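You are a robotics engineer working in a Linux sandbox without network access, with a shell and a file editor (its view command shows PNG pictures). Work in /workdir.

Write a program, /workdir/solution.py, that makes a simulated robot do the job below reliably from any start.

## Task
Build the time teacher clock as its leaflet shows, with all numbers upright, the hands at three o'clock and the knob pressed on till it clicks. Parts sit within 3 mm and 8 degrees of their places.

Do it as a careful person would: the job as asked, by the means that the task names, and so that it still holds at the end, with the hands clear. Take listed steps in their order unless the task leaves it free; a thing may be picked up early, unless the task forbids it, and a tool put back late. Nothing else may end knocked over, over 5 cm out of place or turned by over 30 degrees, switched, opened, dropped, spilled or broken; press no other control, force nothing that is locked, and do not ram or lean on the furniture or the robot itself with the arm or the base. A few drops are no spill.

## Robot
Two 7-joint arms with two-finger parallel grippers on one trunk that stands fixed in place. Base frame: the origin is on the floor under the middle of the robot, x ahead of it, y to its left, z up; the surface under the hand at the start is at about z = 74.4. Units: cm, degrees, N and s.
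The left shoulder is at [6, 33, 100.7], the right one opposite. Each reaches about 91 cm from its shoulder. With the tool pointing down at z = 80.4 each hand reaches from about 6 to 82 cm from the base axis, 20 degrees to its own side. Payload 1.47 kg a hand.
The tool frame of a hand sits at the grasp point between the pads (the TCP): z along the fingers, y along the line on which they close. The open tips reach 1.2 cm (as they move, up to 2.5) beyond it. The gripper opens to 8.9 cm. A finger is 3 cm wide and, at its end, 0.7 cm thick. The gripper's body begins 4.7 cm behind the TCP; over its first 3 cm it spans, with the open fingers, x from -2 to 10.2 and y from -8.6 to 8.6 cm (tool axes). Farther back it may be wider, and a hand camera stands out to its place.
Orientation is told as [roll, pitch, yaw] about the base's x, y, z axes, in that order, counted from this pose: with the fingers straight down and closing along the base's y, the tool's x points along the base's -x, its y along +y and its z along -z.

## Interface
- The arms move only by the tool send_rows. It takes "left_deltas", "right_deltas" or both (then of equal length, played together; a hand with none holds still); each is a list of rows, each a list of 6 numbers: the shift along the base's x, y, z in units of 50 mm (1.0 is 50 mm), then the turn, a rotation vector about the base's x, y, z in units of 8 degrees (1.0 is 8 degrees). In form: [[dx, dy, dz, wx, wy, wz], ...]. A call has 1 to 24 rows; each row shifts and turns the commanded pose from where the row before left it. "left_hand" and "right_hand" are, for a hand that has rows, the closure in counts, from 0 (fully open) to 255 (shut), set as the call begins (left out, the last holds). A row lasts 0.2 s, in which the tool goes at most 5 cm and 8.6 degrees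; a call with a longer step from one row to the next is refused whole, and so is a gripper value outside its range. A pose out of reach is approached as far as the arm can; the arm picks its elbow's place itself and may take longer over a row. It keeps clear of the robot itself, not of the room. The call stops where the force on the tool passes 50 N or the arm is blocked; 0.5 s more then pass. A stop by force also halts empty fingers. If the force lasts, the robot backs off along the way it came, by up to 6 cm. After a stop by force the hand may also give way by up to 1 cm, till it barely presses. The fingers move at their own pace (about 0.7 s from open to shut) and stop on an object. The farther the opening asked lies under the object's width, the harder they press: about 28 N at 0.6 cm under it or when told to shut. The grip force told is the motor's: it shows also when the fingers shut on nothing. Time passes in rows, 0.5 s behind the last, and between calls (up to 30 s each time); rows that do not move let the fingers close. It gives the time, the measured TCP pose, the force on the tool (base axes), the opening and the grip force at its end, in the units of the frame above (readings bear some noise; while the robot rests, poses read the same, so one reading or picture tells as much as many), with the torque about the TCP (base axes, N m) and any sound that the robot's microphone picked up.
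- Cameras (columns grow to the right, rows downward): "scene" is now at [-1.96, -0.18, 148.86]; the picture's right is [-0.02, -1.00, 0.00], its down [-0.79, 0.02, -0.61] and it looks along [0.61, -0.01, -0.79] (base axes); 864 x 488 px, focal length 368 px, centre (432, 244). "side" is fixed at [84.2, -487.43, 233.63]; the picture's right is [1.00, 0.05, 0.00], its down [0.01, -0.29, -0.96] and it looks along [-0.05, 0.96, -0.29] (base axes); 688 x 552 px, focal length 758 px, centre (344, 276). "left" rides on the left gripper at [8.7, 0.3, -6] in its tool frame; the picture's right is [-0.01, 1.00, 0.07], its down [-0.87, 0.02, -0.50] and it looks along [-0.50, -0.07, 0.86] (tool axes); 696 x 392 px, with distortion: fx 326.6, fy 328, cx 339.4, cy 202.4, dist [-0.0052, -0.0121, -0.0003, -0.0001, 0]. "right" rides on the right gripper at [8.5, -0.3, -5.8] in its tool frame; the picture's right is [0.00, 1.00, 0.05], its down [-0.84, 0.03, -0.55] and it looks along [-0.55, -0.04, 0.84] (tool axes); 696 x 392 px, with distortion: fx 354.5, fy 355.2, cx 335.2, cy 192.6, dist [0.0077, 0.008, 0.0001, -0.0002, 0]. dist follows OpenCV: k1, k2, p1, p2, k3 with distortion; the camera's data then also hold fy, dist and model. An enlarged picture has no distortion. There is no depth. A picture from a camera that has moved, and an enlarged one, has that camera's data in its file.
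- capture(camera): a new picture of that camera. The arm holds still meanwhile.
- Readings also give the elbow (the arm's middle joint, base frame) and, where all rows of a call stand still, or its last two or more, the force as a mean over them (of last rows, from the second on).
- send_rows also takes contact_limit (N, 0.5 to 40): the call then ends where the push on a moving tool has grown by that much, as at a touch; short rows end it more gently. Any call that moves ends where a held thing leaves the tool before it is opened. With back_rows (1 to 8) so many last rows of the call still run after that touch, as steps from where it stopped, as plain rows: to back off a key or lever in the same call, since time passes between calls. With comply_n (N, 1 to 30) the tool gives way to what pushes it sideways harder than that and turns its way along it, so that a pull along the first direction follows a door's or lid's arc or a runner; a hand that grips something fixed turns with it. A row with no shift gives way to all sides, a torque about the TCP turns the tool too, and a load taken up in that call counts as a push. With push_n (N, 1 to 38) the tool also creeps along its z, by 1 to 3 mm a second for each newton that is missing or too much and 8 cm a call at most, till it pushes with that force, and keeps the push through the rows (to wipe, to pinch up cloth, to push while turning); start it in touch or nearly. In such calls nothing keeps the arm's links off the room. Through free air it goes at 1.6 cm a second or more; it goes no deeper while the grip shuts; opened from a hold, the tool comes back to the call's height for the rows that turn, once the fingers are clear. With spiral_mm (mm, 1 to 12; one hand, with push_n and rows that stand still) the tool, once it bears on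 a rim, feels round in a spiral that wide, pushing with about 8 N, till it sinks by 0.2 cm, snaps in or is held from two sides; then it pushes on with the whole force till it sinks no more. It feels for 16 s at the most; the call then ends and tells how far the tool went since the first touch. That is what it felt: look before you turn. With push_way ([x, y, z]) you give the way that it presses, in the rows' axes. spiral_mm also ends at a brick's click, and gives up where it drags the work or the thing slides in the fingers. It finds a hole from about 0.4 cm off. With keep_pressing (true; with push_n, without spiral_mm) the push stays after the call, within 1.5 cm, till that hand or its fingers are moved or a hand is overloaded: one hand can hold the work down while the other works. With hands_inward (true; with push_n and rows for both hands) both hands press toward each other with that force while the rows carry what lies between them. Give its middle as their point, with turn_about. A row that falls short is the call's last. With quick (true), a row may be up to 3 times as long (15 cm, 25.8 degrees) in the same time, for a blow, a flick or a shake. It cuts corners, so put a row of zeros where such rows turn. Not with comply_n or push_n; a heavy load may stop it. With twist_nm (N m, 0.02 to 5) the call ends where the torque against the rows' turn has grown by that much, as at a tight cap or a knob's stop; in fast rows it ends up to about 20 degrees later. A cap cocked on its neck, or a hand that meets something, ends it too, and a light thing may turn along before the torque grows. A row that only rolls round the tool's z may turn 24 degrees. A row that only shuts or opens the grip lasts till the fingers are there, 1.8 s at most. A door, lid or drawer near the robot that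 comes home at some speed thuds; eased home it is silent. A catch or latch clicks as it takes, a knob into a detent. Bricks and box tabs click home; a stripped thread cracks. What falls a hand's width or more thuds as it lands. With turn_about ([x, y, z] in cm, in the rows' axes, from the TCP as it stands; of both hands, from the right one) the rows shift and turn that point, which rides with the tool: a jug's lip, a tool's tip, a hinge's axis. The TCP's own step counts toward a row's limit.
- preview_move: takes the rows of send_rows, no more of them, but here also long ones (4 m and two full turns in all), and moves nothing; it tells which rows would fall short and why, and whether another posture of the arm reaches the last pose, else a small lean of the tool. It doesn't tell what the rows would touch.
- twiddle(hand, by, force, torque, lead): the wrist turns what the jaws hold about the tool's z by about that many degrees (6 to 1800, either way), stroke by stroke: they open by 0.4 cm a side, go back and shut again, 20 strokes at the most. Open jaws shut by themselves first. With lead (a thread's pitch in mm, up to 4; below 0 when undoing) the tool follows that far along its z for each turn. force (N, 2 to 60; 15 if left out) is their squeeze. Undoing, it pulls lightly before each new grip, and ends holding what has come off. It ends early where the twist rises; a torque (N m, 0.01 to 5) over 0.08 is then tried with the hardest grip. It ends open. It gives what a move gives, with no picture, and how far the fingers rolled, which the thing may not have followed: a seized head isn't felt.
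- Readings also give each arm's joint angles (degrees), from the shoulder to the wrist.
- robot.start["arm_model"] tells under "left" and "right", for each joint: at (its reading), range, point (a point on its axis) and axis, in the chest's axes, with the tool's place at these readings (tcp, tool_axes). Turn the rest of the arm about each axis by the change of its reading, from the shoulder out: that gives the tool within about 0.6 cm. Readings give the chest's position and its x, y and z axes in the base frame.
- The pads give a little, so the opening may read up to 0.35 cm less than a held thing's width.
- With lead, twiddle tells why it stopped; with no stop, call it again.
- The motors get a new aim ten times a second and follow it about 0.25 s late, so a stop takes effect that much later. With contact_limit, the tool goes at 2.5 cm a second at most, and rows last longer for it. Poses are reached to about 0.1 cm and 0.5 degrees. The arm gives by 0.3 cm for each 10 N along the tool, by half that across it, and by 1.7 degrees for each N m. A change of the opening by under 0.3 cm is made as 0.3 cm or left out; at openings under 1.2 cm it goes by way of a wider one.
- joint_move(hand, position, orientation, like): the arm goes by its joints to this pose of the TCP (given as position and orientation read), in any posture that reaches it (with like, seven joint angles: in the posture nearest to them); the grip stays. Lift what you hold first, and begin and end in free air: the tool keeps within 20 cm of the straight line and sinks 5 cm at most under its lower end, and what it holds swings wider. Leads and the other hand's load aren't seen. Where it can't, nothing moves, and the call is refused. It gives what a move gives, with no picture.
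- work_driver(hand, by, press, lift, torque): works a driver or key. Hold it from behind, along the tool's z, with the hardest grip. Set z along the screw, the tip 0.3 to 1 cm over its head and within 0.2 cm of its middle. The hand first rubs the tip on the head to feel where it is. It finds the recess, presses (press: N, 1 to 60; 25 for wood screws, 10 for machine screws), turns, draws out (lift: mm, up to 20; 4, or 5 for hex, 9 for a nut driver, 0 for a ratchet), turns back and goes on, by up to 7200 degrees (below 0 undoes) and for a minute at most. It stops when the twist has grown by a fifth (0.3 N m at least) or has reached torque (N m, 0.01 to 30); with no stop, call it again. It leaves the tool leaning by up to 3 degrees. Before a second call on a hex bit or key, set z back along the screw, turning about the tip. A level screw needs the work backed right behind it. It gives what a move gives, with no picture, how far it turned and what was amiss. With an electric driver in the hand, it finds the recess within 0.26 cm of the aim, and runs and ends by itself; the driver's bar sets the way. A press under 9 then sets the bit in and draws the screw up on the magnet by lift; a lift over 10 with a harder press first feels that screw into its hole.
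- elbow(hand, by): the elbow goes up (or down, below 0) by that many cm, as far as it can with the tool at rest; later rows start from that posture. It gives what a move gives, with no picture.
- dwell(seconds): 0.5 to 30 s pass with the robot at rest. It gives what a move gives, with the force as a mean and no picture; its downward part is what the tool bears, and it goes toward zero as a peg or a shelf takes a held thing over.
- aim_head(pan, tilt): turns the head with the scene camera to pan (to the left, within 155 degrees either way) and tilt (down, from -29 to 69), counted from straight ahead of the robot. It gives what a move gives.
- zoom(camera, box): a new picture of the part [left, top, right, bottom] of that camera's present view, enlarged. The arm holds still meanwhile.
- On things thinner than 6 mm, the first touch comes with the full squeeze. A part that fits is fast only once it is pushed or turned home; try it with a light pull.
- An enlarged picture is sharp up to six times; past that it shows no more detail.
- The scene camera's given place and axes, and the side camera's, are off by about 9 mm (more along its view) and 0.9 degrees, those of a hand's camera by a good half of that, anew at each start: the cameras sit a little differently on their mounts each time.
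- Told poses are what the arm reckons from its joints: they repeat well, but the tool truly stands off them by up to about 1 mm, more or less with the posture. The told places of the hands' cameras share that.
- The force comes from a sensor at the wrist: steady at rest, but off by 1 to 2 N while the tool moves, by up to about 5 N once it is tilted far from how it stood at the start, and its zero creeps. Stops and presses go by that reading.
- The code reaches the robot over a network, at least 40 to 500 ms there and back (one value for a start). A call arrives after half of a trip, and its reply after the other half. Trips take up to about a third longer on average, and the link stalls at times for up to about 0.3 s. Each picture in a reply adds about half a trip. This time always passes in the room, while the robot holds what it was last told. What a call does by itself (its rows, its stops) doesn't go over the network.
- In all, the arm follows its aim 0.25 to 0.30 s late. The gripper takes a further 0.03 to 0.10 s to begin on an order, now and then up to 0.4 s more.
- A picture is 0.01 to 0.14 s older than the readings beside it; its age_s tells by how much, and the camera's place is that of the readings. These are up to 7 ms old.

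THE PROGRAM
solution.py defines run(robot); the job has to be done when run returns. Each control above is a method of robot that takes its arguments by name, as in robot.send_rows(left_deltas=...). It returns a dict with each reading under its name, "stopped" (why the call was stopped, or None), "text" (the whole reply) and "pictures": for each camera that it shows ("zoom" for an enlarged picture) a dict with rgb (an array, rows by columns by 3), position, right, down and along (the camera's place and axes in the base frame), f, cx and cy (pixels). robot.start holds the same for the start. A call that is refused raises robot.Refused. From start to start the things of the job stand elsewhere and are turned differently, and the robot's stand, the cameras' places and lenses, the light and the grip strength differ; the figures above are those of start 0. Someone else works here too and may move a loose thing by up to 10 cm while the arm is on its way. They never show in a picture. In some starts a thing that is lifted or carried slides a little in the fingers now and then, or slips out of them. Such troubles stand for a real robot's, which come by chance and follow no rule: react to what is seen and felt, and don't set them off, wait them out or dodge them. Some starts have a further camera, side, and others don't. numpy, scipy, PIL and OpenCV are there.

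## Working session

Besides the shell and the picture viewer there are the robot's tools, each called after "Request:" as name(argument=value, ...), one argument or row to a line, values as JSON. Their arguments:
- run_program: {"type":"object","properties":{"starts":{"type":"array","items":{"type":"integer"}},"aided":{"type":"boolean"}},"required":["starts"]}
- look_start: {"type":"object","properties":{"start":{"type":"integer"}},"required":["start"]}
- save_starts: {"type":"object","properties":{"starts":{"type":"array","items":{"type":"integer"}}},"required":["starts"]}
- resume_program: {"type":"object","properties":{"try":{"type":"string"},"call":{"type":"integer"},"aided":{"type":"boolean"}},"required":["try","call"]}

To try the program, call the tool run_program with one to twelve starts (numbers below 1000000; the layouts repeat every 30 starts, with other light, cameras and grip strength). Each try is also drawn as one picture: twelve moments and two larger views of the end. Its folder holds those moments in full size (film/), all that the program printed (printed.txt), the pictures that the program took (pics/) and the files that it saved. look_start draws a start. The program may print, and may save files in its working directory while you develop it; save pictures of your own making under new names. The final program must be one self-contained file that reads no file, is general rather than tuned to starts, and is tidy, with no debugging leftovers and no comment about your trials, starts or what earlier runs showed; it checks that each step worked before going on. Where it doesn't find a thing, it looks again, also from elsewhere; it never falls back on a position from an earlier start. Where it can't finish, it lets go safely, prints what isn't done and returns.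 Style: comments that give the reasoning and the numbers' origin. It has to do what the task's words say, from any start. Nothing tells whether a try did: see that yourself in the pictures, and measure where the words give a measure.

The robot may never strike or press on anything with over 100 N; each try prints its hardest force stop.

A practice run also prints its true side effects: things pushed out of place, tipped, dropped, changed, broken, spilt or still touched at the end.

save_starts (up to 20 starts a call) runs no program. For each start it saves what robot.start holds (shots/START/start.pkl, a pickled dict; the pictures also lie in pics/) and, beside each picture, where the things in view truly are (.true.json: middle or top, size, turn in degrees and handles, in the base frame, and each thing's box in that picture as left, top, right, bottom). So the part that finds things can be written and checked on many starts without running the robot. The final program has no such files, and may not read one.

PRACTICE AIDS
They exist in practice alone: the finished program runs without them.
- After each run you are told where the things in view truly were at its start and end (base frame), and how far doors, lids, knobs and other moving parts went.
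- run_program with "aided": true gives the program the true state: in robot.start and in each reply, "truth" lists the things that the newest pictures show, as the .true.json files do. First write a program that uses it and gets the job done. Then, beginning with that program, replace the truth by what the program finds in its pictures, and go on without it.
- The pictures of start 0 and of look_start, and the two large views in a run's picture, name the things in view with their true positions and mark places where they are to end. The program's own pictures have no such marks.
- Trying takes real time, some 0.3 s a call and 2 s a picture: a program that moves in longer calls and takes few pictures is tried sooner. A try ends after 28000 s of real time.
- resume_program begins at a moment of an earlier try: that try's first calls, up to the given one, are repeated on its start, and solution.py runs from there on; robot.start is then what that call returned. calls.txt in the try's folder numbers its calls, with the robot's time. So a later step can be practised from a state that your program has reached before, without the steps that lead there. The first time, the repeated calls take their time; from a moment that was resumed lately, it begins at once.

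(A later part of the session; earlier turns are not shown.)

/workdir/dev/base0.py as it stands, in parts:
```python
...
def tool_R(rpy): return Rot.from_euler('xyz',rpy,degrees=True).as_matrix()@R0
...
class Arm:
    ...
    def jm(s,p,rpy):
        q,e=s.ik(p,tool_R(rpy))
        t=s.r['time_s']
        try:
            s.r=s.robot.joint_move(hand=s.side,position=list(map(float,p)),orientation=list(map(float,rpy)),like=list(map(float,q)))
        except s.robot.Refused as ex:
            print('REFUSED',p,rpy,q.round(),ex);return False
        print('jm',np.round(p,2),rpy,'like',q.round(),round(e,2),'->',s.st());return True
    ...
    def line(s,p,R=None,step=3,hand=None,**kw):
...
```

Request:
run_program(
  starts=[0],
  aided=true,
)

```text
start 0: the program ran to its end; ended at 84 s after 61 calls; force stops 0; side effects: none; picture: runs/004_start0/film.png
truly, at the start (base frame, cm): wooden clock face middle [61.7, -8.5, 77.0], turned 80.0 degrees; number one block middle [68.3, 6.2, 75.5], turned 156.0 degrees; number two block middle [68.6, 30.4, 75.5], turned -70.0 degrees; number three block middle [70.1, -28.7, 75.5], turned -147.0 degrees; number four block middle [63.9, -34.4, 75.5], turned -98.0 degrees; number five block middle [75.8, 22.0, 75.5], turned 53.0 degrees; number six block middle [78.4, -38.3, 75.5], turned 176.0 degrees; number seven block middle [60.6, -25.8, 75.5], turned 104.0 degrees; number eight block middle [76.5, 8.4, 75.5], turned -48.0 degrees; number nine block middle [35.8, 18.0, 75.5], turned 19.0 degrees; number ten block middle [48.3, -29.3, 75.5], turned 160.0 degrees; number eleven block middle [78.2, -28.5, 75.5], turned 38.0 degrees; number twelve block middle [61.4, 30.2, 75.5], turned -6.0 degrees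; short clock hand middle [59.2, -43.2, 74.9], turned 71.0 degrees; long clock hand middle [65.2, 16.9, 74.9], turned -104.0 degrees; centre knob middle [55.3, 6.1, 75.4], turned 26.0 degrees
truly, at the end (base frame, cm): wooden clock face middle [61.7, -8.5, 77.0], turned 80.0 degrees; number one block middle [68.3, 6.2, 75.5], turned 156.0 degrees; number two block middle [68.6, 30.4, 75.5], turned -70.0 degrees; number three block middle [70.1, -28.7, 75.5], turned -147.0 degrees; number four block middle [63.9, -34.4, 75.5], turned -98.0 degrees; number five block middle [75.8, 22.0, 75.5], turned 53.0 degrees; number six block middle [78.4, -38.3, 75.5], turned 176.0 degrees; number seven block middle [60.6, -25.8, 75.5], turned 104.0 degrees; number eight block middle [76.5, 8.4, 75.5], turned -48.0 degrees; number nine block middle [35.8, 18.0, 75.5], turned 19.0 degrees; number ten block middle [48.3, -29.3, 75.5], turned 160.0 degrees; number eleven block middle [78.2, -28.5, 75.5], turned 38.0 degrees; number twelve block middle [61.4, 30.2, 75.5], turned -6.0 degrees; short clock hand middle [59.2, -43.2, 74.9], turned 71.0 degrees; long clock hand middle [65.2, 16.9, 74.9], turned -104.0 degrees; centre knob middle [55.3, 6.1, 75.4], turned 26.0 degrees
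01] o[ 0.   0.  -9.7] q[ 1.300e+01 -2.250e+01  3.000e-01  1.419e+02  1.000e-01  6.050e+01
 -1.570e+02] el[ -0.19 -34.41 129.81] F[0.1 0.2 0.3] gap8.88 gf0.0 None
jm [59.62 -8.5  95.3 ] [0, 15, 0] like [  22.   38.    0.   63.    6.   92. -158.] 0.0 -> t57.5 p[59.61 -8.45 95.32] o[-0.2 14.9  0. ] q[  21.1   38.4    1.9   63.5    4.3   92.  -157.6] el[ 26.81 -24.81 120.39] F[-0.1 -0.3  0. ] gap8.88 gf0.0 None
jm [60.66 -6.7  95.3 ] [0, 15, -60] like [  20.   30.    0.   80.   15.   74. -104.] 0.0 -> t59.6 p[60.63 -6.72 95.21] o[  0.   15.  -60.1] q[  20.6   29.4   -0.4   80.1   15.6   73.7 -104.5] el[ 23.79 -26.39 123.7 ] F[ 0.2 -0.5  0.6] gap8.88 gf0.1 None
jm [62.74 -6.7  95.3 ] [0, 15, -120] like [ 22.  22.   0.  94.  12.  52. -44.] 0.0 -> t61.8 p[62.73 -6.67 95.27] o[  -0.2   15.  -120.2] q[ 21.4  22.1   0.8  94.1  11.3  52.5 -43.6] el[ 20.79 -27.1  125.91] F[0.  0.  0.2] gap8.88 gf0.1 None
jm [63.78 -8.5  95.3 ] [0, 15, -180] like [25. 21.  0. 96. -8. 50. 29.] 0.0 -> t64.2 p[63.77 -8.49 95.27] o[  0.   15.  179.9] q[25.9 21.3 -1.3 95.8 -7.5 49.5 29.1] el[ 20.01 -26.3  126.1 ] F[0.2 0.4 0.4] gap8.88 gf0.1 None
jm [ 62.74 -10.3   95.3 ] [0, 15, -240] like [ 27.  28.   0.  83. -16.  69.  93.] 0.0 -> t66.5 p[ 62.76 -10.32  95.26] o[-1.000e-01  1.470e+01  1.201e+02] q[ 27.8  27.5  -1.1  83.6 -15.3  68.7  92.3] el[ 22.1  -24.61 124.31] F[0.1 0.6 0.4] gap8.88 gf0.0 None
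jm [ 60.66 -10.3   95.3 ] [0, 15, -300] like [ 26.  37.   0.  66.  -8.  90. 147.] 0.0 -> t68.5 p[ 60.68 -10.31  95.29] o[ 0.1 15.  60. ] q[ 26.8  37.1  -1.4  65.9  -7.5  89.6 146.5] el[ 25.62 -23.3  120.9 ] F[0.2 0.  0.2] gap8.88 gf0.1 None
line [ 50 -25  95] -> t70.9 p[ 49.94 -24.97  95.04] o[-0.2  0.1 60.1] q[ 16.4  -3.3  -5.8 123.5  -0.7  59.7 130.8] el[  9.5  -32.5  130.31] F[0.2 0.5 0.4] gap8.88 gf0.1 None
line [ 75 -35  90] -> t73.5 p[ 75.1  -34.91  90.04] o[-0.1  0.  60.2] q[  2.4  52.4  -8.5  50.2   6.9  77.7 115.5] el[ 32.41 -32.7  114.49] F[0.2 1.  0.6] gap8.88 gf0.0 None
line [45  0 90] -> t77.4 p[44.96 -0.19 90.05] o[-0.1 -0.2 60. ] q[ 39.   11.3   1.2 114.4  -0.3  54.1 160.3] el[ 14.4  -26.11 128.39] F[ 0.3 -0.4  0.3] gap8.88 gf0.0 None
line [ 40 -45  90] -> t81.4 p[ 39.98 -44.95  90.  ] o[-0.1  0.  60. ] q[ 10.9 -18.5 -29.5 145.1 -11.5  51.6 109.8] el[  1.61 -36.5  129.91] F[0.  0.  0.4] gap8.88 gf0.1 None
line [ 50 -25  95] -> t83.6 p[ 50.07 -24.98  94.99] o[-0.1  0.2 60.1] q[ 22.6  -3.1 -12.  123.2  -0.9  59.8 131. ] el[  9.73 -32.59 130.19] F[-0.4  0.2  0.6] gap8.88 gf0.0 None
```

```bash
cd /workdir; sed -i 's/^R0=/np.set_printoptions(suppress=True,linewidth=200)\nR0=/' dev/base0.py; grep -v 'q\[ 1.3' runs/004_start0/printed.txt | sed -E 's/q\[[^]]*\] el\[[^]]*\]//' | head -70 | cut -c1-200; ls runs/004_start0/pics; cat > dev/mont.py <<'E'
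import sys,cv2,numpy as np
def mont(ims,cols,out,scale=1):
    ims=[cv2.imread(i) if isinstance(i,str) else i for i in ims]
    if scale!=1: ims=[cv2.resize(i,None,fx=scale,fy=scale,interpolation=cv2.INTER_AREA) for i in ims]
    h=max(i.shape[0] for i in ims);w=max(i.shape[1] for i in ims)
    W=np.zeros((h*((len(ims)+cols-1)//cols),w*cols,3),np.uint8)
    for k,i in enumerate(ims): W[h*(k//cols):h*(k//cols)+i.shape[0],w*(k%cols):w*(k%cols)+i.shape[1]]=i
    cv2.imwrite(out,W)
if __name__=='__main__': mont(sys.argv[4:],int(sys.argv[2]),sys.argv[1],float(sys.argv[3]))
E
python3 dev/mont.py pics/a.png 3 0.75 $(ls runs/004_start0/pics/*.png | tail -9)
```

```text
jm [ 28  36 104] [0, 0, 25] like [  -8.  -52.    0.  145.   -0.   87. -163.] 0.0 -> t1.9 p[ 28.01  36.02 103.97] o[ 0.1  0.  24.8]  F[-0.3  0.8 -0.1] gap8.88 gf0.1 None
jm [ 28 -36 104] [0, 0, -25] like [  -8.  -52.    0.  145.    0.   87. -163.] 0.0 -> t4.6 p[ 27.97 -36.03 104.03] o[  0.3   0.  -24.7]  F[-0.1  0.7  0.6] gap8.88 gf0.1 None
jm [ 40 -25  85] [0, 0, -10] like [  13.  -12.    0.  151.    0.   41. -157.] 0.0 -> t6.5 p[ 39.96 -24.99  85.01] o[ -0.1   0.1 -10.3]  F[-0.1 -0.1 -0.1] gap8.88 gf0.0 None
grip 0 t7.4 p[ 39.95 -25.01  85.01] o[  0.    0.  -10.3] q[ 1.290e+01 -1.210e+01  5.000e-01  1.511e+02  1.000e-01  4.100e+01
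 -1.565e+02] el[  5.   -33.2  130.42] F[0.  0.  0.4] gap8.88 gf0.1 None
line [ 40.  -25.   77.6] -> t8.6 p[ 40.   -25.02  77.59] o[ -0.1   0.1 -10.3]  F[-0.1  0.   0.1] gap8.88 gf0.0 None
line [ 40 -25  75] -> t12.7 p[ 40.04 -24.99  75.77] o[-0.1  0.  -9.8]  F[-0.1 -0.3  0.8] gap8.88 gf0.0 stopped in row 17 (right hand): the force on the tool changed by as much as was asked; the comman
time_s: 12.7
left_position: [27.99, 36.03, 103.98]
left_orientation: [0.0, -0.1, 24.8]
left_force: [0.0, 0.5, 0.2]
left_ft_torque: [-0.08, -0.01, 0.0]
left_finger_gap: 8.88
left_finger_force: 0.0
left_joint angles: [-4.5, -52.5, -2.1, 145.5, -1.7, 87.0, -160.8]
left_elbow: [-14.01, 31.61, 122.7]
right_position: [40.04, -24.99, 75.77]
right_orientation: [-0.1, 0.0, -9.8]
right_force: [-0.1, -0.3, 0.8]
right_ft_torque: [0.03, 0.0, 0.01]
right_finger_gap: 8.88
right_finger_force: 0.0
right_joint angles: [12.8, 4.7, 0.4, 153.8, -0.3, 21.6, -156.7]
right_elbow: [13.4, -31.3, 129.51]
right joints allow a turn about the tool's z of: [340.0, -20.0]
chest position: [-0.0, 0.01, 100.7]
chest axes: [[1.0, 0.0, 0.0], [0.0, 1.0, 0.0], [0.0, 0.0, 1.0]]
head pan, tilt: [-1.2, 52.5]
stopped in row 17 (right hand): the force on the tool changed by as much as was asked; the commanded pose now lies on the row's line, as far along as the tool got
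t13.8 p[ 40.05 -24.99  75.77] o[-0.1  0.  -9.8]  F[-0.2  0.   0.4] gap8.88 gf0.0 None
line [ 40 -25  78] -> t14.6 p[ 39.98 -25.01  77.97] o[-0.1  0.  -9.8]  F[0.  0.4 0.2] gap8.88 gf0.1 None
grip 80 t16.0 p[ 40.   -25.01  77.96] o[-0.1  0.  -9.8] q[ 1.270e+01  1.000e-01  5.000e-01  1.537e+02 -2.000e-01  2.620e+01
 -1.568e+02] el[ 11.19 -31.79 130.  ] F[0.1 0.3 0.2] gap6.08 gf0.1 None
line [ 40.  -25.   77.6] -> t16.9 p[ 40.01 -25.02  77.65] o[-0.1  0.  -9.8]  F[-0.3  0.1  0.6] gap6.08 gf0.0 None
line [ 40 -25  75] -> t19.6 p[ 39.96 -24.98  76.62] o[-0.1  0.  -9.8]  F[-0.1  0.   0.8] gap6.08 gf0.0 stopped in row 10 (right hand): the force on the tool changed by as much as was asked; the comman
t20.7 p[ 39.96 -24.98  76.62] o[-0.1  0.  -9.8]  F[0.2 0.  0.7] gap6.08 gf0.1 None
line [ 40 -25  78] -> t21.5 p[ 40.04 -25.02  77.95] o[-0.1  0.  -9.8]  F[-0.1  0.2  0.4] gap6.08 gf0.0 None
grip 130 t22.8 p[ 40.04 -25.01  77.95] o[-0.1  0.  -9.8]  F[0.  0.3 0.4] gap4.4 gf0.1 None
line [ 40.  -25.   77.6] -> t23.6 p[ 40.07 -24.99  77.65] o[-0.1  0.  -9.8]  F[0.1 0.  0.4] gap4.4 gf0.1 None
line [ 40 -25  75] -> t25.9 p[ 40.03 -25.    76.91] o[-0.1  0.  -9.8]  F[0.1 0.3 0.7] gap4.4 gf0.1 stopped in row 8 (right hand): the force on the tool changed by as much as was asked; the commanded p
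t27.0 p[ 40.04 -24.99  76.91] o[-0.1  0.  -9.8]  F[-0.1  0.3  0.7] gap4.4 gf0.0 None
line [ 40 -25  78] -> t27.9 p[ 39.97 -24.98  77.99] o[-0.1  0.  -9.8]  F[-0.3  0.3  0.5] gap4.4 gf0.1 None
grip 160 t28.9 p[ 39.97 -24.98  77.99] o[-0.1  0.  -9.8]  F[-0.2  0.3  0.3] gap3.28 gf0.1 None
line [ 40.  -25.   77.6] -> t29.8 p[ 39.99 -25.08  77.62] o[-0.1  0.  -9.8]  F[-0.3  0.2  0.3] gap3.28 gf0.0 None
line [ 40 -25  75] -> t31.8 p[ 39.98 -25.03  77.01] o[-0.1  0.  -9.8]  F[-0.3 -0.1  0.2] gap3.28 gf0.0 stopped in row 7 (right hand): the force on the tool changed by as much as was asked; the command
t32.9 p[ 40.   -25.02  77.01] o[-0.1  0.  -9.8]  F[-0.2  0.2  0.5] gap3.28 gf0.1 None
line [ 40 -25  78] -> t33.8 p[ 39.93 -25.03  77.96] o[-0.1  0.  -9.8]  F[-0.2  0.1  0.2] gap3.28 gf0.1 None
grip 190 t35.0 p[ 39.94 -25.03  77.99] o[-0.1  0.  -9.8]  F[0.  0.3 0.3] gap2.28 gf0.0 None
line [ 40.  -25.   77.6] -> t35.9 p[ 40.11 -25.04  77.6 ] o[-0.1  0.  -9.8]  F[-0.5  0.6  0.4] gap2.28 gf0.0 None
line [ 40 -25  75] -> t37.8 p[ 40.09 -25.03  77.04] o[-0.1  0.  -9.8]  F[0.1 0.3 0.5] gap2.28 gf0.1 stopped in row 7 (right hand): the force on the tool changed by as much as was asked; the commanded 
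t38.9 p[ 40.1  -25.02  77.05] o[-0.1  0.  -9.8]  F[0.1 0.4 0.4] gap2.28 gf0.1 None
line [ 40 -25  78] -> t39.7 p[ 39.91 -24.91  77.96] o[-0.1  0.  -9.8]  F[-0.1  0.3  0.2] gap2.28 gf0.0 None
grip 220 t40.8 p[ 39.92 -25.03  77.98] o[-0.1  0.  -9.8]  F[-0.2  0.2  0.3] gap1.2 gf0.2 None
line [ 40.  -25.   77.6] -> t41.6 p[ 40.05 -24.91  77.62] o[-0.1  0.  -9.8]  F[-0.4  0.  -0.2] gap1.2 gf0.0 None
line [ 40 -25  75] -> t43.6 p[ 40.02 -24.96  77.05] o[-0.1  0.  -9.8]  F[-0.2  0.1  0.6] gap1.2 gf0.1 stopped in row 7 (right hand): the force on the tool changed by as much as was asked; the commande
t44.7 p[ 40.03 -24.96  77.05] o[-0.1  0.  -9.8]  F[-0.2  0.   0.8] gap1.2 gf0.0 None
line [ 40 -25  78] -> t45.5 p[ 39.98 -24.94  77.96] o[-0.1  0.  -9.8] q[ 1.240e+01  1.000e-01  1.000e+00  1.538e+02 -2.000e-01  2.610e+01
 -1.567e+02] el[ 11.2  -31.8  129.97] F[-0.2  0.4  0.2] gap1.2 gf0.2 None
grip 255 t46.6 p[ 39.98 -24.94  77.96] o[-0.1  0.  -9.8] q[ 1.240e+01  1.000e-01  1.000e+00  1.538e+02 -2.000e-01  2.610e+01
 -1.567e+02] el[ 11.2  -31.8  129.97] F[-0.3  0.6  0.2] gap0.0 gf22.4 None
line [ 40.  -25.   77.6] -> t47.4 p[ 39.98 -25.06  77.63] o[-0.1  0.  -9.8]  F[-0.4 -0.3 -0.3] gap0.0 gf22.5 None
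line [ 40 -25  75] -> t49.6 p[ 39.98 -25.05  76.98] o[-0.1  0.  -9.8]  F[-0.3  0.   0.4] gap0.0 gf22.9 stopped in row 8 (right hand): the force on the tool changed by as much as was asked; the command
t50.7 p[ 40.   -25.05  76.99] o[-0.1  0.  -9.8]  F[-0.3  0.2  0.3] gap0.0 gf22.9 None
line [ 40 -25  78] -> t51.5 p[ 39.98 -25.    77.96] o[-0.1  0.  -9.7] q[ 1.230e+01  1.000e-01  1.000e+00  1.538e+02 -2.000e-01  2.610e+01
 -1.568e+02] el[ 11.2  -31.79 129.99] F[-0.7 -0.2  0.6] gap0.0 gf22.6 None
grip 0 t53.1 p[ 40.03 -25.03  77.98] o[-0.1  0.  -9.8] q[ 1.230e+01  1.000e-01  9.000e-01  1.538e+02 -2.000e-01  2.620e+01
 -1.568e+02] el[ 11.2  -31.79 129.99] F[-0.7  0.   0.5] gap8.88 gf0.0 None
 -1.570e+02] el[ -0.19 -34.41 129.81] F[0.1 0.2 0.3] gap8.88 gf0.0 None
jm [59.62 -8.5  95.3 ] [0, 15, 0] like [  22.   38.    0.   63.    6.   92. -158.] 0.0 -> t57.5 p[59.61 -8.45 95.32] o[-0.2 14.9  0. ]  F[-0.1 -0.3  0. ] gap8.88 gf0.0 None
jm [60.66 -6.7  95.3 ] [0, 15, -60] like [  20.   30.    0.   80.   15.   74. -104.] 0.0 -> t59.6 p[60.63 -6.72 95.21] o[  0.   15.  -60.1]  F[ 0.2 -0.5  0.6] gap8.88 gf0.1 None
000_left.json
000_left.png
000_right.json
000_right.png
000_scene.json
000_scene.png
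000_side.json
000_side.png
003_scene.json
003_scene.png
011_right.json
011_right.png
030_right.json
030_right.png
049_right.json
049_right.png
054_zoom.json
054_zoom.png
056_zoom.json
056_zoom.png
059_zoom.json
059_zoom.png
061_zoom.json
061_zoom.png
063_zoom.json
063_zoom.png
066_zoom.json
066_zoom.png
```

View /workdir/pics/a.png

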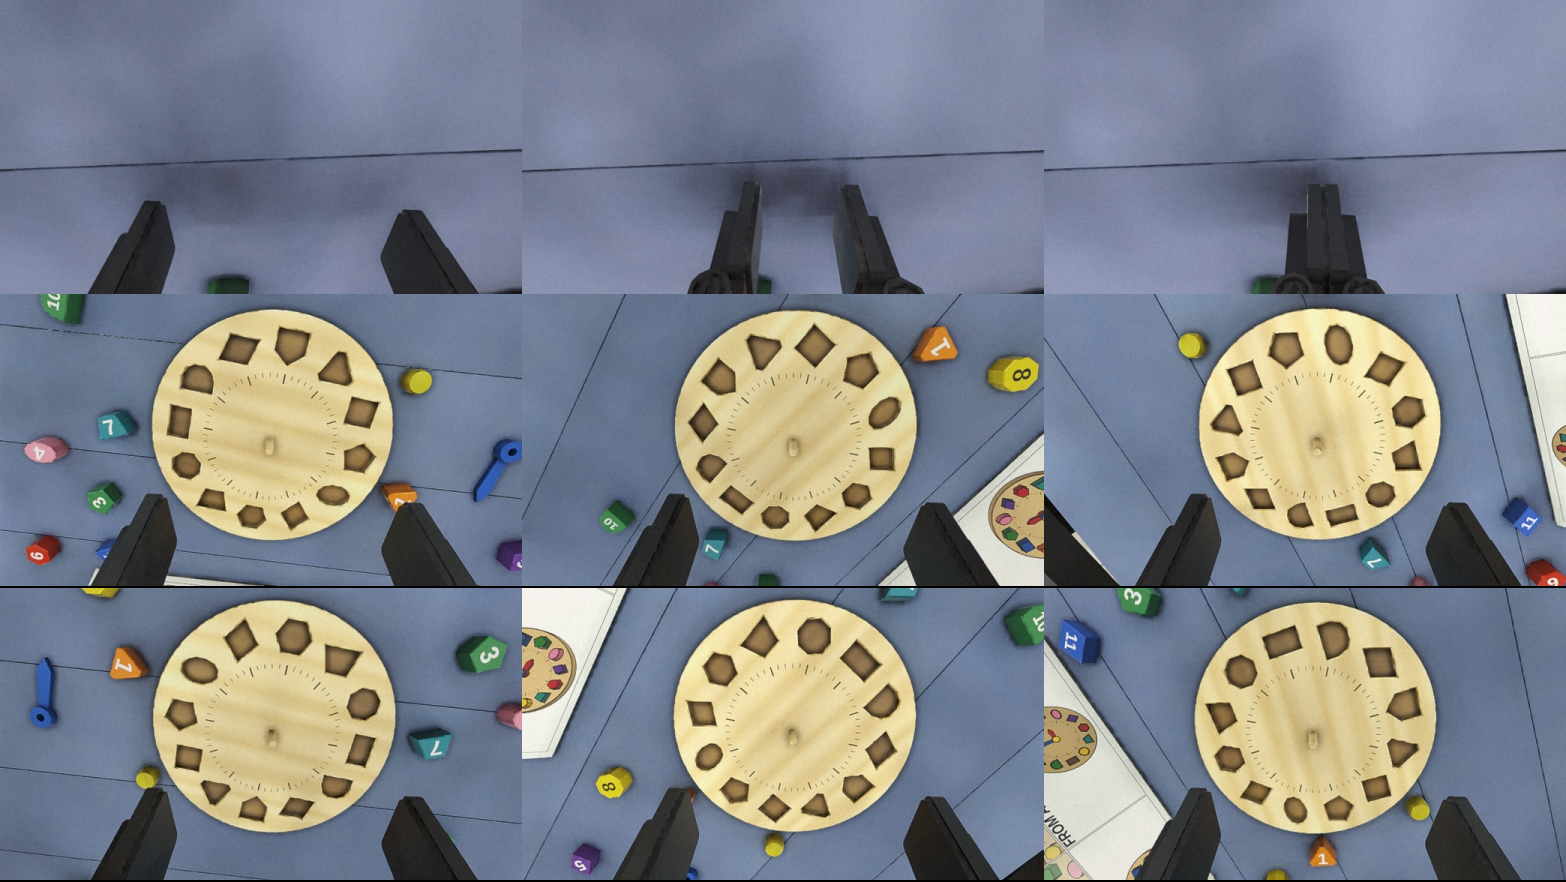

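View /workdir/runs/004_start0/film.png

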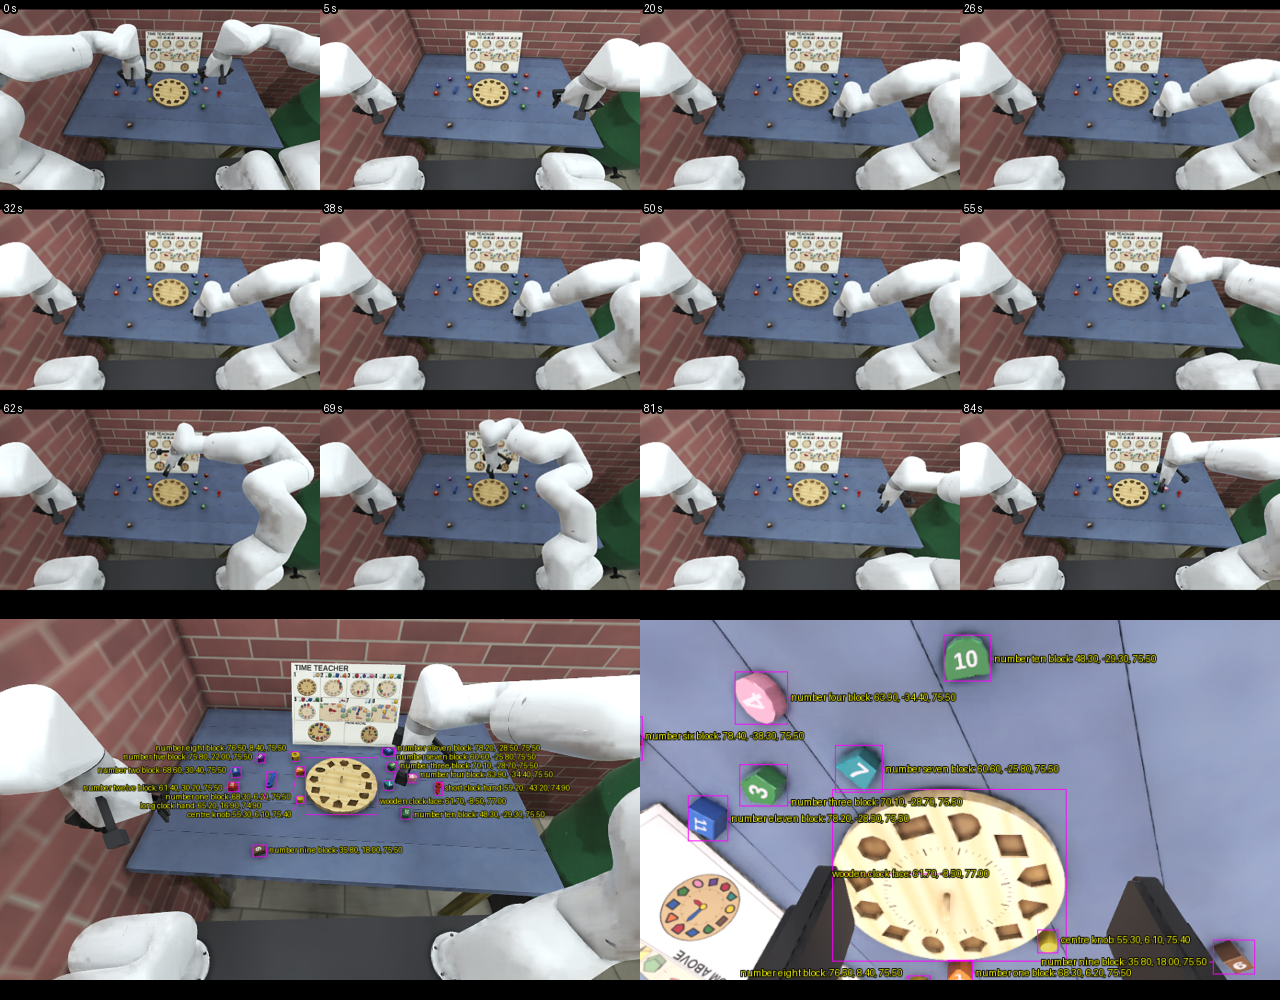

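```bash
cd /workdir; cat dev/base0.py > solution.py; cat >> solution.py <<'E'
LOG=[]
def run(robot):
    arms={s:Arm(robot,s) for s in('left','right')}
    T={t['name']:t for t in robot.start['truth']}
    park={'left':([28,36,104],[0,0,25]),'right':([28,-36,104],[0,0,-25])}
    for s,A in arms.items():
        pic=robot.start['pictures'][s]
        A.cp=A.R.T@(pic['position']-A.p);A.cR=A.R.T@np.c_[pic['right'],pic['down'],pic['along']];A.pic=pic
        A.jm(*park[s])
    def view(A,c,yaw,pitch,dist,half,tag):
        R=tool_R([0,pitch,yaw]);p=c-R@A.cR[:,2]*dist-R@A.cp
        if A.jm(p,[0,pitch,yaw]):
            h=min(196,A.pic['f']*half/dist);w=h*696/392
            cx,cy=(A.pic['cx'],A.pic['cy']) if h<180 else (348,196)
            r=robot.zoom(camera=A.side,box=[int(cx-w),int(cy-h),int(cx+w),int(cy+h)])
            LOG.append((tag,A.side,yaw,pitch,r['pictures']['zoom']))
    F=np.array(T['wooden clock face']['centre']);F[2]=76.4
    for s,A in arms.items():
        for yaw in [-10,-70,-130,-190,-250,-310]:
            view(A,F,yaw,15,28,20,'face')
        for yaw in [-300,-200,-100]:
            view(A,F,yaw,0,20,20,'face')
        if s=='right':
            for h in range(1,13):
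                a=np.radians(80+90-30*h);c=F+10*np.array([np.cos(a),np.sin(a),0])
                view(A,c,-140,33,17,3.5,f'pocket{h}')
            view(A,F+[0,0,1.5],-20,-20,17,2.5,'pin')
            view(A,F+[-10,1.7,0],-20,0,15,2.5,'pock12')
        for n,t in T.items():
            c=np.array(t['centre']);c[2]=t['foot_top_z'][1]
            if 'face' in n or (c[1]>0)!=(s=='left'):continue
            half=4.6 if 'hand' in n else 2.6
            y0=140 if s=='left' else -140
            if c[0]>74: y0=-y0*0.6
            A.line(A.p+[0,0,8])
            view(A,c,y0,33 if c[0]<74 else 15,15,half,n)
            view(A,c,-40 if s=='left' else 40,0,15,half,n)
        A.jm(*park[s])
    pickle.dump((T,LOG[:35]),open('log0.pkl','wb'));pickle.dump((T,LOG[35:]),open('log1.pkl','wb'))
E
```

```text
(no output)
```

Request:
run_program(
  starts=[0],
  aided=true,
)

```text
start 0: the program ran to its end; ended at 226 s after 136 calls; force stops 0; side effects: none; picture: runs/005_start0/film.png
truly, at the start (base frame, cm): wooden clock face middle [61.7, -8.5, 77.0], turned 80.0 degrees; number one block middle [68.3, 6.2, 75.5], turned 156.0 degrees; number two block middle [68.6, 30.4, 75.5], turned -70.0 degrees; number three block middle [70.1, -28.7, 75.5], turned -147.0 degrees; number four block middle [63.9, -34.4, 75.5], turned -98.0 degrees; number five block middle [75.8, 22.0, 75.5], turned 53.0 degrees; number six block middle [78.4, -38.3, 75.5], turned 176.0 degrees; number seven block middle [60.6, -25.8, 75.5], turned 104.0 degrees; number eight block middle [76.5, 8.4, 75.5], turned -48.0 degrees; number nine block middle [35.8, 18.0, 75.5], turned 19.0 degrees; number ten block middle [48.3, -29.3, 75.5], turned 160.0 degrees; number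 eleven block middle [78.2, -28.5, 75.5], turned 38.0 degrees; number twelve block middle [61.4, 30.2, 75.5], turned -6.0 degrees; short clock hand middle [59.2, -43.2, 74.9], turned 71.0 degrees; long clock hand middle [65.2, 16.9, 74.9], turned -104.0 degrees; centre knob middle [55.3, 6.1, 75.4], turned 26.0 degrees
truly, at the end (base frame, cm): wooden clock face middle [61.7, -8.5, 77.0], turned 80.0 degrees; number one block middle [68.3, 6.2, 75.5], turned 156.0 degrees; number two block middle [68.6, 30.4, 75.5], turned -70.0 degrees; number three block middle [70.1, -28.7, 75.5], turned -147.0 degrees; number four block middle [63.9, -34.4, 75.5], turned -98.0 degrees; number five block middle [75.8, 22.0, 75.5], turned 53.0 degrees; number six block middle [78.4, -38.3, 75.5], turned 176.0 degrees; number seven block middle [60.6, -25.8, 75.5], turned 104.0 degrees; number eight block middle [76.5, 8.4, 75.5], turned -48.0 degrees; number nine block middle [35.8, 18.0, 75.5], turned 19.0 degrees; number ten block middle [48.3, -29.3, 75.5], turned 160.0 degrees; number eleven block middle [78.2, -28.5, 75.5], turned 38.0 degrees; number twelve block middle [61.4, 30.2, 75.5], turned -6.0 degrees; short clock hand middle [59.2, -43.2, 74.9], turned 71.0 degrees; long clock hand middle [65.2, 16.9, 74.9], turned -104.0 degrees; centre knob middle [55.3, 6.1, 75.4], turned 26.0 degrees
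el[ 18.59 -32.59 127.71] F[ 0.  -0.2  0.1] gap8.88 gf0.0 None
jm [ 60.21 -24.79  83.42] [0, 0, 40] like [  9.  24.   0. 108.   0.  48. 149.] 0.0 -> t187.8 p[ 60.21 -24.84  83.44] o[-0.1  0.  40.2] q[ 11.2  23.9  -2.9 108.4   1.5  47.8 147.4] el[ 22.41 -29.99 125.39] F[-0.2  0.4  0.6] gap8.88 gf0.0 None
line [ 60.21 -24.84  91.44] -> t189.2 p[ 60.19 -24.82  91.43] o[ 0.   0.  40.2] q[ 11.7  17.5  -3.5 103.4   1.2  59.1 147.6] el[ 19.6  -30.49 127.1 ] F[-0.1  0.  -0.2] gap8.88 gf0.0 None
jm [ 45.88 -32.66  82.23] [0, 33, -140] like [  -3.   -4.    0.  154.   78.   22. -115.] 0.0 -> t195.2 p[ 45.86 -32.6   82.23] o[   0.2   32.9 -139.9] q[  -7.9   -4.     5.3  153.6   78.3   22.3 -114.9] el[  9.22 -33.   130.29] F[-0.1 -0.2  0.3] gap8.88 gf0.0 None
jm [ 47.91 -28.29  83.52] [0, 0, 40] like [  6.   3.   0. 137.   0.  40. 146.] 0.0 -> t201.3 p[ 47.9  -28.28  83.51] o[-0.3  0.  40. ] q[ -1.9   3.    8.4 137.6  -1.   39.3 147.3] el[ 12.7  -32.51 129.71] F[0.2 0.  0.3] gap8.88 gf0.1 None
line [ 47.9  -28.28  91.51] -> t202.8 p[ 47.91 -28.27  91.61] o[-0.1  0.  40. ] q[ -1.9  -5.6   8.2 132.    0.9  53.5 145.8] el[  8.29 -32.28 130.39] F[-0.7 -0.3  0.8] gap8.88 gf0.0 None
REFUSED [ 77.40598799 -26.29984869  83.09831506] [0, 15, 84.0] [ 10.  74.   0.  23. -14.  86. 107.] it found no way there; nothing moved
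jm [ 77.81 -27.49  83.42] [0, 0, 40] like [  4.  71.   0.  27.   0.  82. 144.] 0.0 -> t205.8 p[ 77.83 -27.47  83.38] o[ 0.1 -0.1 40.1] q[  4.1  71.5   0.9  26.3  -0.8  82.2 144.5] el[ 35.41 -30.81 105.01] F[-0.2  0.   0.5] gap8.88 gf0.0 None
line [ 77.83 -27.47  91.38] -> t207.4 p[ 77.63 -27.51  86.06] o[ 0.  -0.3 40. ] q[  4.2  71.8   0.8  21.4  -0.6  86.5 144.4] el[ 35.42 -30.79 104.89] F[-0.1  0.   0.4] gap8.88 gf0.0 None
jm [ 56.78 -46.56  80.93] [0, 33, -140] like [ -22.   19.    0.  125.   60.   34. -113.] 0.0 -> t213.2 p[ 56.77 -46.52  80.95] o[   0.1   32.8 -139.9] q[ -23.1   19.2    1.4  125.4   59.2   33.2 -112.3] el[ 19.5  -38.61 126.7 ] F[0.2 0.2 0.2] gap8.88 gf0.1 None
jm [ 58.81 -42.19  82.22] [0, 0, 40] like [-10.  23.   0. 112.   0.  45. 130.] 0.0 -> t219.0 p[ 58.82 -42.15  82.26] o[ 0.  -0.1 40. ] q[ -9.9  22.9   0.  112.    0.   45.  130.1] el[ 22.   -35.79 125.61] F[-0.1  0.3  0.2] gap8.88 gf0.0 None
jm [ 28 -36 104] [0, 0, -25] like [  -8.  -52.    0.  145.    0.   87. -163.] 0.0 -> t225.7 p[ 28.02 -35.98 103.98] o[ -0.2  -0.1 -24.9] q[  -4.3  -52.4   -2.   145.4   -1.8   87.  -160.5] el[-14.  -31.7 122.7] F[-0.4  0.5  0. ] gap8.88 gf0.0 None
```

```bash
cd /workdir; ls -la runs/005_start0; grep REFUSED runs/005_start0/printed.txt; mkdir -p data; cp runs/005_start0/log*.pkl data/; python3 - <<'E'
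import pickle,sys,cv2
sys.path.insert(0,'dev')
from mont import mont
L=pickle.load(open('data/log0.pkl','rb'))[1]+pickle.load(open('data/log1.pkl','rb'))[1]
print([(i,l[0]) for i,l in enumerate(L)])
ims=[l[4]['rgb'][:,152:544,::-1] for l in L if l[0]!='face' and 'pocket' not in l[0]]
mont(ims,7,'pics/a.png',0.58)
E
```

```text
total 45292
drwxr-xr-x 4 agent agent     4096 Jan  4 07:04 .
drwxr-xr-x 6 agent agent     4096 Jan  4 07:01 ..
-rw-r--r-- 1 agent agent     2462 Jan  1  1970 calls.txt
drwxr-xr-x 2 agent agent     4096 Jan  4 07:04 film
-rw-r--r-- 1 agent agent  1506713 Jan  1  1970 film.png
-rw-r--r-- 1 agent agent 28516718 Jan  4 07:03 log0.pkl
-rw-r--r-- 1 agent agent 16296255 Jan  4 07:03 log1.pkl
drwxr-xr-x 2 agent agent     4096 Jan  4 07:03 pics
-rw-r--r-- 1 agent agent    18139 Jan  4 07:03 printed.txt
-rw-r--r-- 1 agent agent     4608 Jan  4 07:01 solution.py
REFUSED [61.4028809  -6.84039265 95.32518016] [0, 15, -10] [  33.   63.    0.   23.    6.  104. -155.] it found no way there; nothing moved
REFUSED [62.98870258 -7.41288364 95.32518016] [0, 15, -70] [ 38.  63.   0.  23.  -8. 101. 147.] it found no way there; nothing moved
REFUSED [63.28582168 -9.07249099 95.32518016] [0, 15, -130] [ 42.  64.   0.  23. -15.  93.  91.] it found no way there; nothing moved
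REFUSED [76.79421294 19.27570337 83.00770253] [0, 15, -84.0] [ 16.  74.   0.  23. -14.  87. 113.] it found no way there; nothing moved
REFUSED [77.49421294  5.67570337 83.00770253] [0, 15, -84.0] [ 25.  75.   0.  23. -13.  83. 122.] it found no way there; nothing moved
REFUSED [77.76376354  8.25858321 83.5175    ] [0, 0, -40] [ 19.  74.   0.  23.  -0.  80. 159.] it found no way there; nothing moved
REFUSED [ 77.40598799 -26.29984869  83.09831506] [0, 15, 84.0] [ 10.  74.   0.  23. -14.  86. 107.] it found no way there; nothing moved
[(0, 'face'), (1, 'face'), (2, 'face'), (3, 'face'), (4, 'face'), (5, 'face'), (6, 'number one block'), (7, 'number one block'), (8, 'number two block'), (9, 'number two block'), (10, 'number five block'), (11, 'number nine block'), (12, 'number nine block'), (13, 'number twelve block'), (14, 'number twelve block'), (15, 'long clock hand'), (16, 'long clock hand'), (17, 'centre knob'), (18, 'centre knob'), (19, 'face'), (20, 'face'), (21, 'face'), (22, 'face'), (23, 'face'), (24, 'face'), (25, 'face'), (26, 'face'), (27, 'face'), (28, 'pocket1'), (29, 'pocket2'), (30, 'pocket3'), (31, 'pocket4'), (32, 'pocket5'), (33, 'pocket6'), (34, 'pocket7'), (35, 'pocket8'), (36, 'pocket9'), (37, 'pocket10'), (38, 'pocket11'), (39, 'pocket12'), (40, 'pin'), (41, 'pock12'), (42, 'number three block'), (43, 'number three block'), (44, 'number four block'), (45, 'number four block'), (46, 'number six block'), (47, 'number six block'), (48, 'number seven block'), (49, 'number seven block'), (50, 'number ten block'), (51, 'number ten block'), (52, 'number eleven block'), (53, 'short clock hand'), (54, 'short clock hand')]
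```

View /workdir/pics/a.png

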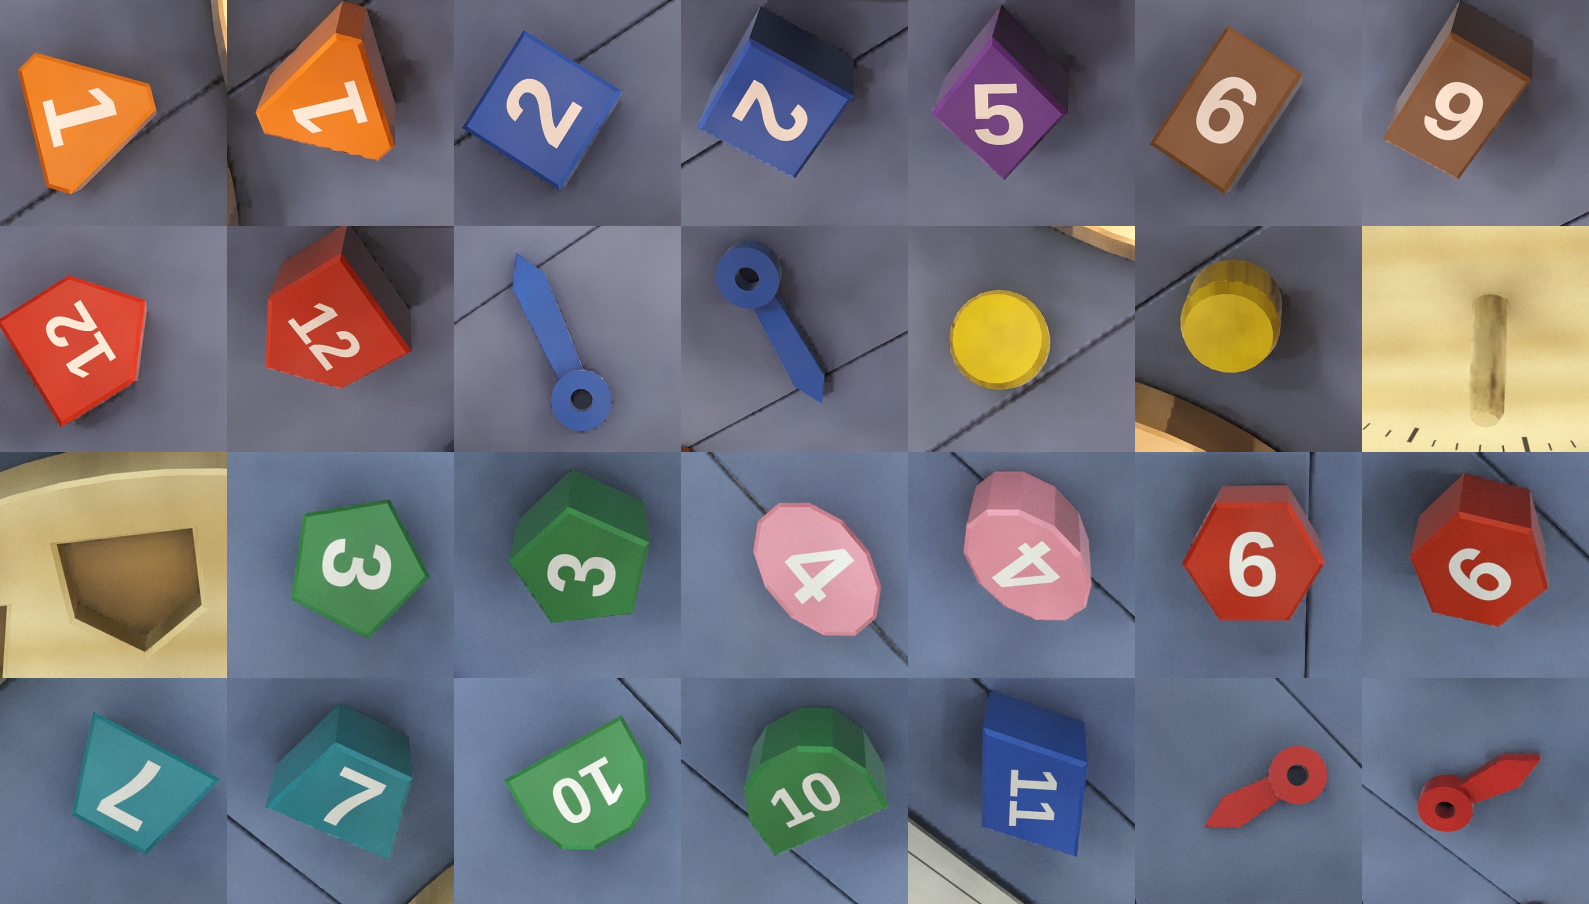

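```bash
cd /workdir; python3 - <<'E'
import pickle,sys,cv2,json,glob,numpy as np
sys.path.insert(0,'dev')
from mont import mont
L=pickle.load(open('data/log0.pkl','rb'))[1]+pickle.load(open('data/log1.pkl','rb'))[1]
mont([L[i][4]['rgb'][:,:,::-1] for i in (29,41,4,54)],2,'pics/a.png')
for s in range(20):
    d={}
    for f in glob.glob(f'shots/{s}/pics/*.true.json'):
        for t in json.load(open(f))['things']: d[t['name']]=t
    F=d.pop('wooden clock face');c=np.array(F['centre'][:2])
    P=np.array([t['centre'][:2] for t in d.values()])
    dist=lambda P:np.minimum(np.hypot(*(P-[6,33]).T),np.hypot(*(P-[6,-33]).T))
    a=np.radians(F['yaw']+30*np.arange(12));K=c+10*np.c_[np.cos(a),np.sin(a)]
    D=np.linalg.norm(P[:,None]-P,axis=2)+99*np.eye(15)
    print(s,'parts',np.sort(dist(P))[[0,-3,-2,-1]].round(),'pockets',np.sort(dist(K))[-4:].round(),'pin',dist(c).round(),'minsep',D.min().round(1),'toface',np.linalg.norm(P-c,axis=1).min().round(1),'range',P.min(0),P.max(0))
E
```

```text
0 parts [33. 72. 73. 75.] pockets [66. 69. 70. 71.] pin 61.0 minsep 7.2 toface 15.9 range [ 35.8 -43.2] [78.4 30.4]
1 parts [34. 61. 67. 77.] pockets [65. 66. 69. 69.] pin 59.0 minsep 6.2 toface 15.6 range [ 32.5 -27.4] [82.3 52.2]
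2 parts [40. 71. 79. 81.] pockets [52. 56. 57. 60.] pin 51.0 minsep 6.7 toface 21.5 range [ 44.6 -41.2] [85.2 36.9]
3 parts [32. 69. 70. 75.] pockets [73. 74. 77. 79.] pin 69.0 minsep 6.8 toface 16.9 range [ 36.4 -37.2] [80.9 42. ]
4 parts [35. 64. 65. 68.] pockets [69. 71. 73. 75.] pin 66.0 minsep 6.7 toface 18.9 range [ 34.4 -40.9] [72.9 42.1]
5 parts [35. 70. 70. 71.] pockets [71. 71. 73. 73.] pin 63.0 minsep 4.8 toface 16.5 range [ 37.9 -33.6] [76.5 53.5]
6 parts [31. 59. 62. 69.] pockets [65. 69. 69. 72.] pin 62.0 minsep 5.3 toface 16.5 range [ 35.6 -39.4] [74.2 37.6]
7 parts [35. 63. 69. 71.] pockets [67. 70. 71. 73.] pin 65.0 minsep 4.7 toface 18.4 range [ 39.6 -48.3] [76.1 39.9]
8 parts [44. 74. 77. 86.] pockets [73. 76. 77. 79.] pin 69.0 minsep 4.5 toface 19.6 range [ 45.5 -35.1] [90.9 46.2]
9 parts [34. 67. 74. 74.] pockets [68. 68. 70. 70.] pin 61.0 minsep 4.8 toface 16.4 range [ 40.  -41.4] [76.3 27.7]
10 parts [38. 67. 68. 75.] pockets [66. 68. 71. 71.] pin 62.0 minsep 7.7 toface 17.4 range [ 44.1 -38.3] [80.7 49.1]
11 parts [42. 71. 74. 75.] pockets [71. 74. 74. 75.] pin 65.0 minsep 4.3 toface 17.4 range [ 42.8 -44.2] [81.1 31.2]
12 parts [36. 63. 67. 69.] pockets [65. 69. 70. 72.] pin 63.0 minsep 5.3 toface 18.4 range [ 38.2 -49.1] [75.1 38.1]
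13 parts [41. 72. 74. 82.] pockets [72. 73. 74. 75.] pin 65.0 minsep 7.1 toface 21.3 range [ 45.3 -30.6] [85.9 49.7]
14 parts [37. 69. 71. 73.] pockets [68. 69. 72. 73.] pin 64.0 minsep 6.4 toface 18.1 range [ 41.  -37.3] [78.1 46.4]
15 parts [34. 67. 74. 79.] pockets [63. 63. 66. 67.] pin 57.0 minsep 7.2 toface 18.8 range [ 34.2 -54. ] [85.4 35.1]
16 parts [34. 65. 68. 72.] pockets [48. 49. 50. 51.] pin 41.0 minsep 5.5 toface 17.4 range [ 37.  -45.9] [76.1 29. ]
17 parts [34. 62. 64. 71.] pockets [68. 72. 72. 74.] pin 64.0 minsep 4.5 toface 16.9 range [ 36.7 -38.7] [74.6 36.8]
18 parts [34. 71. 75. 79.] pockets [64. 66. 67. 69.] pin 59.0 minsep 5.1 toface 20.2 range [ 40.3 -43.1] [83.8 44.6]
19 parts [40. 68. 70. 71.] pockets [70. 74. 74. 76.] pin 67.0 minsep 6.0 toface 21.1 range [ 40.9 -39.9] [76.5 41.2]
```

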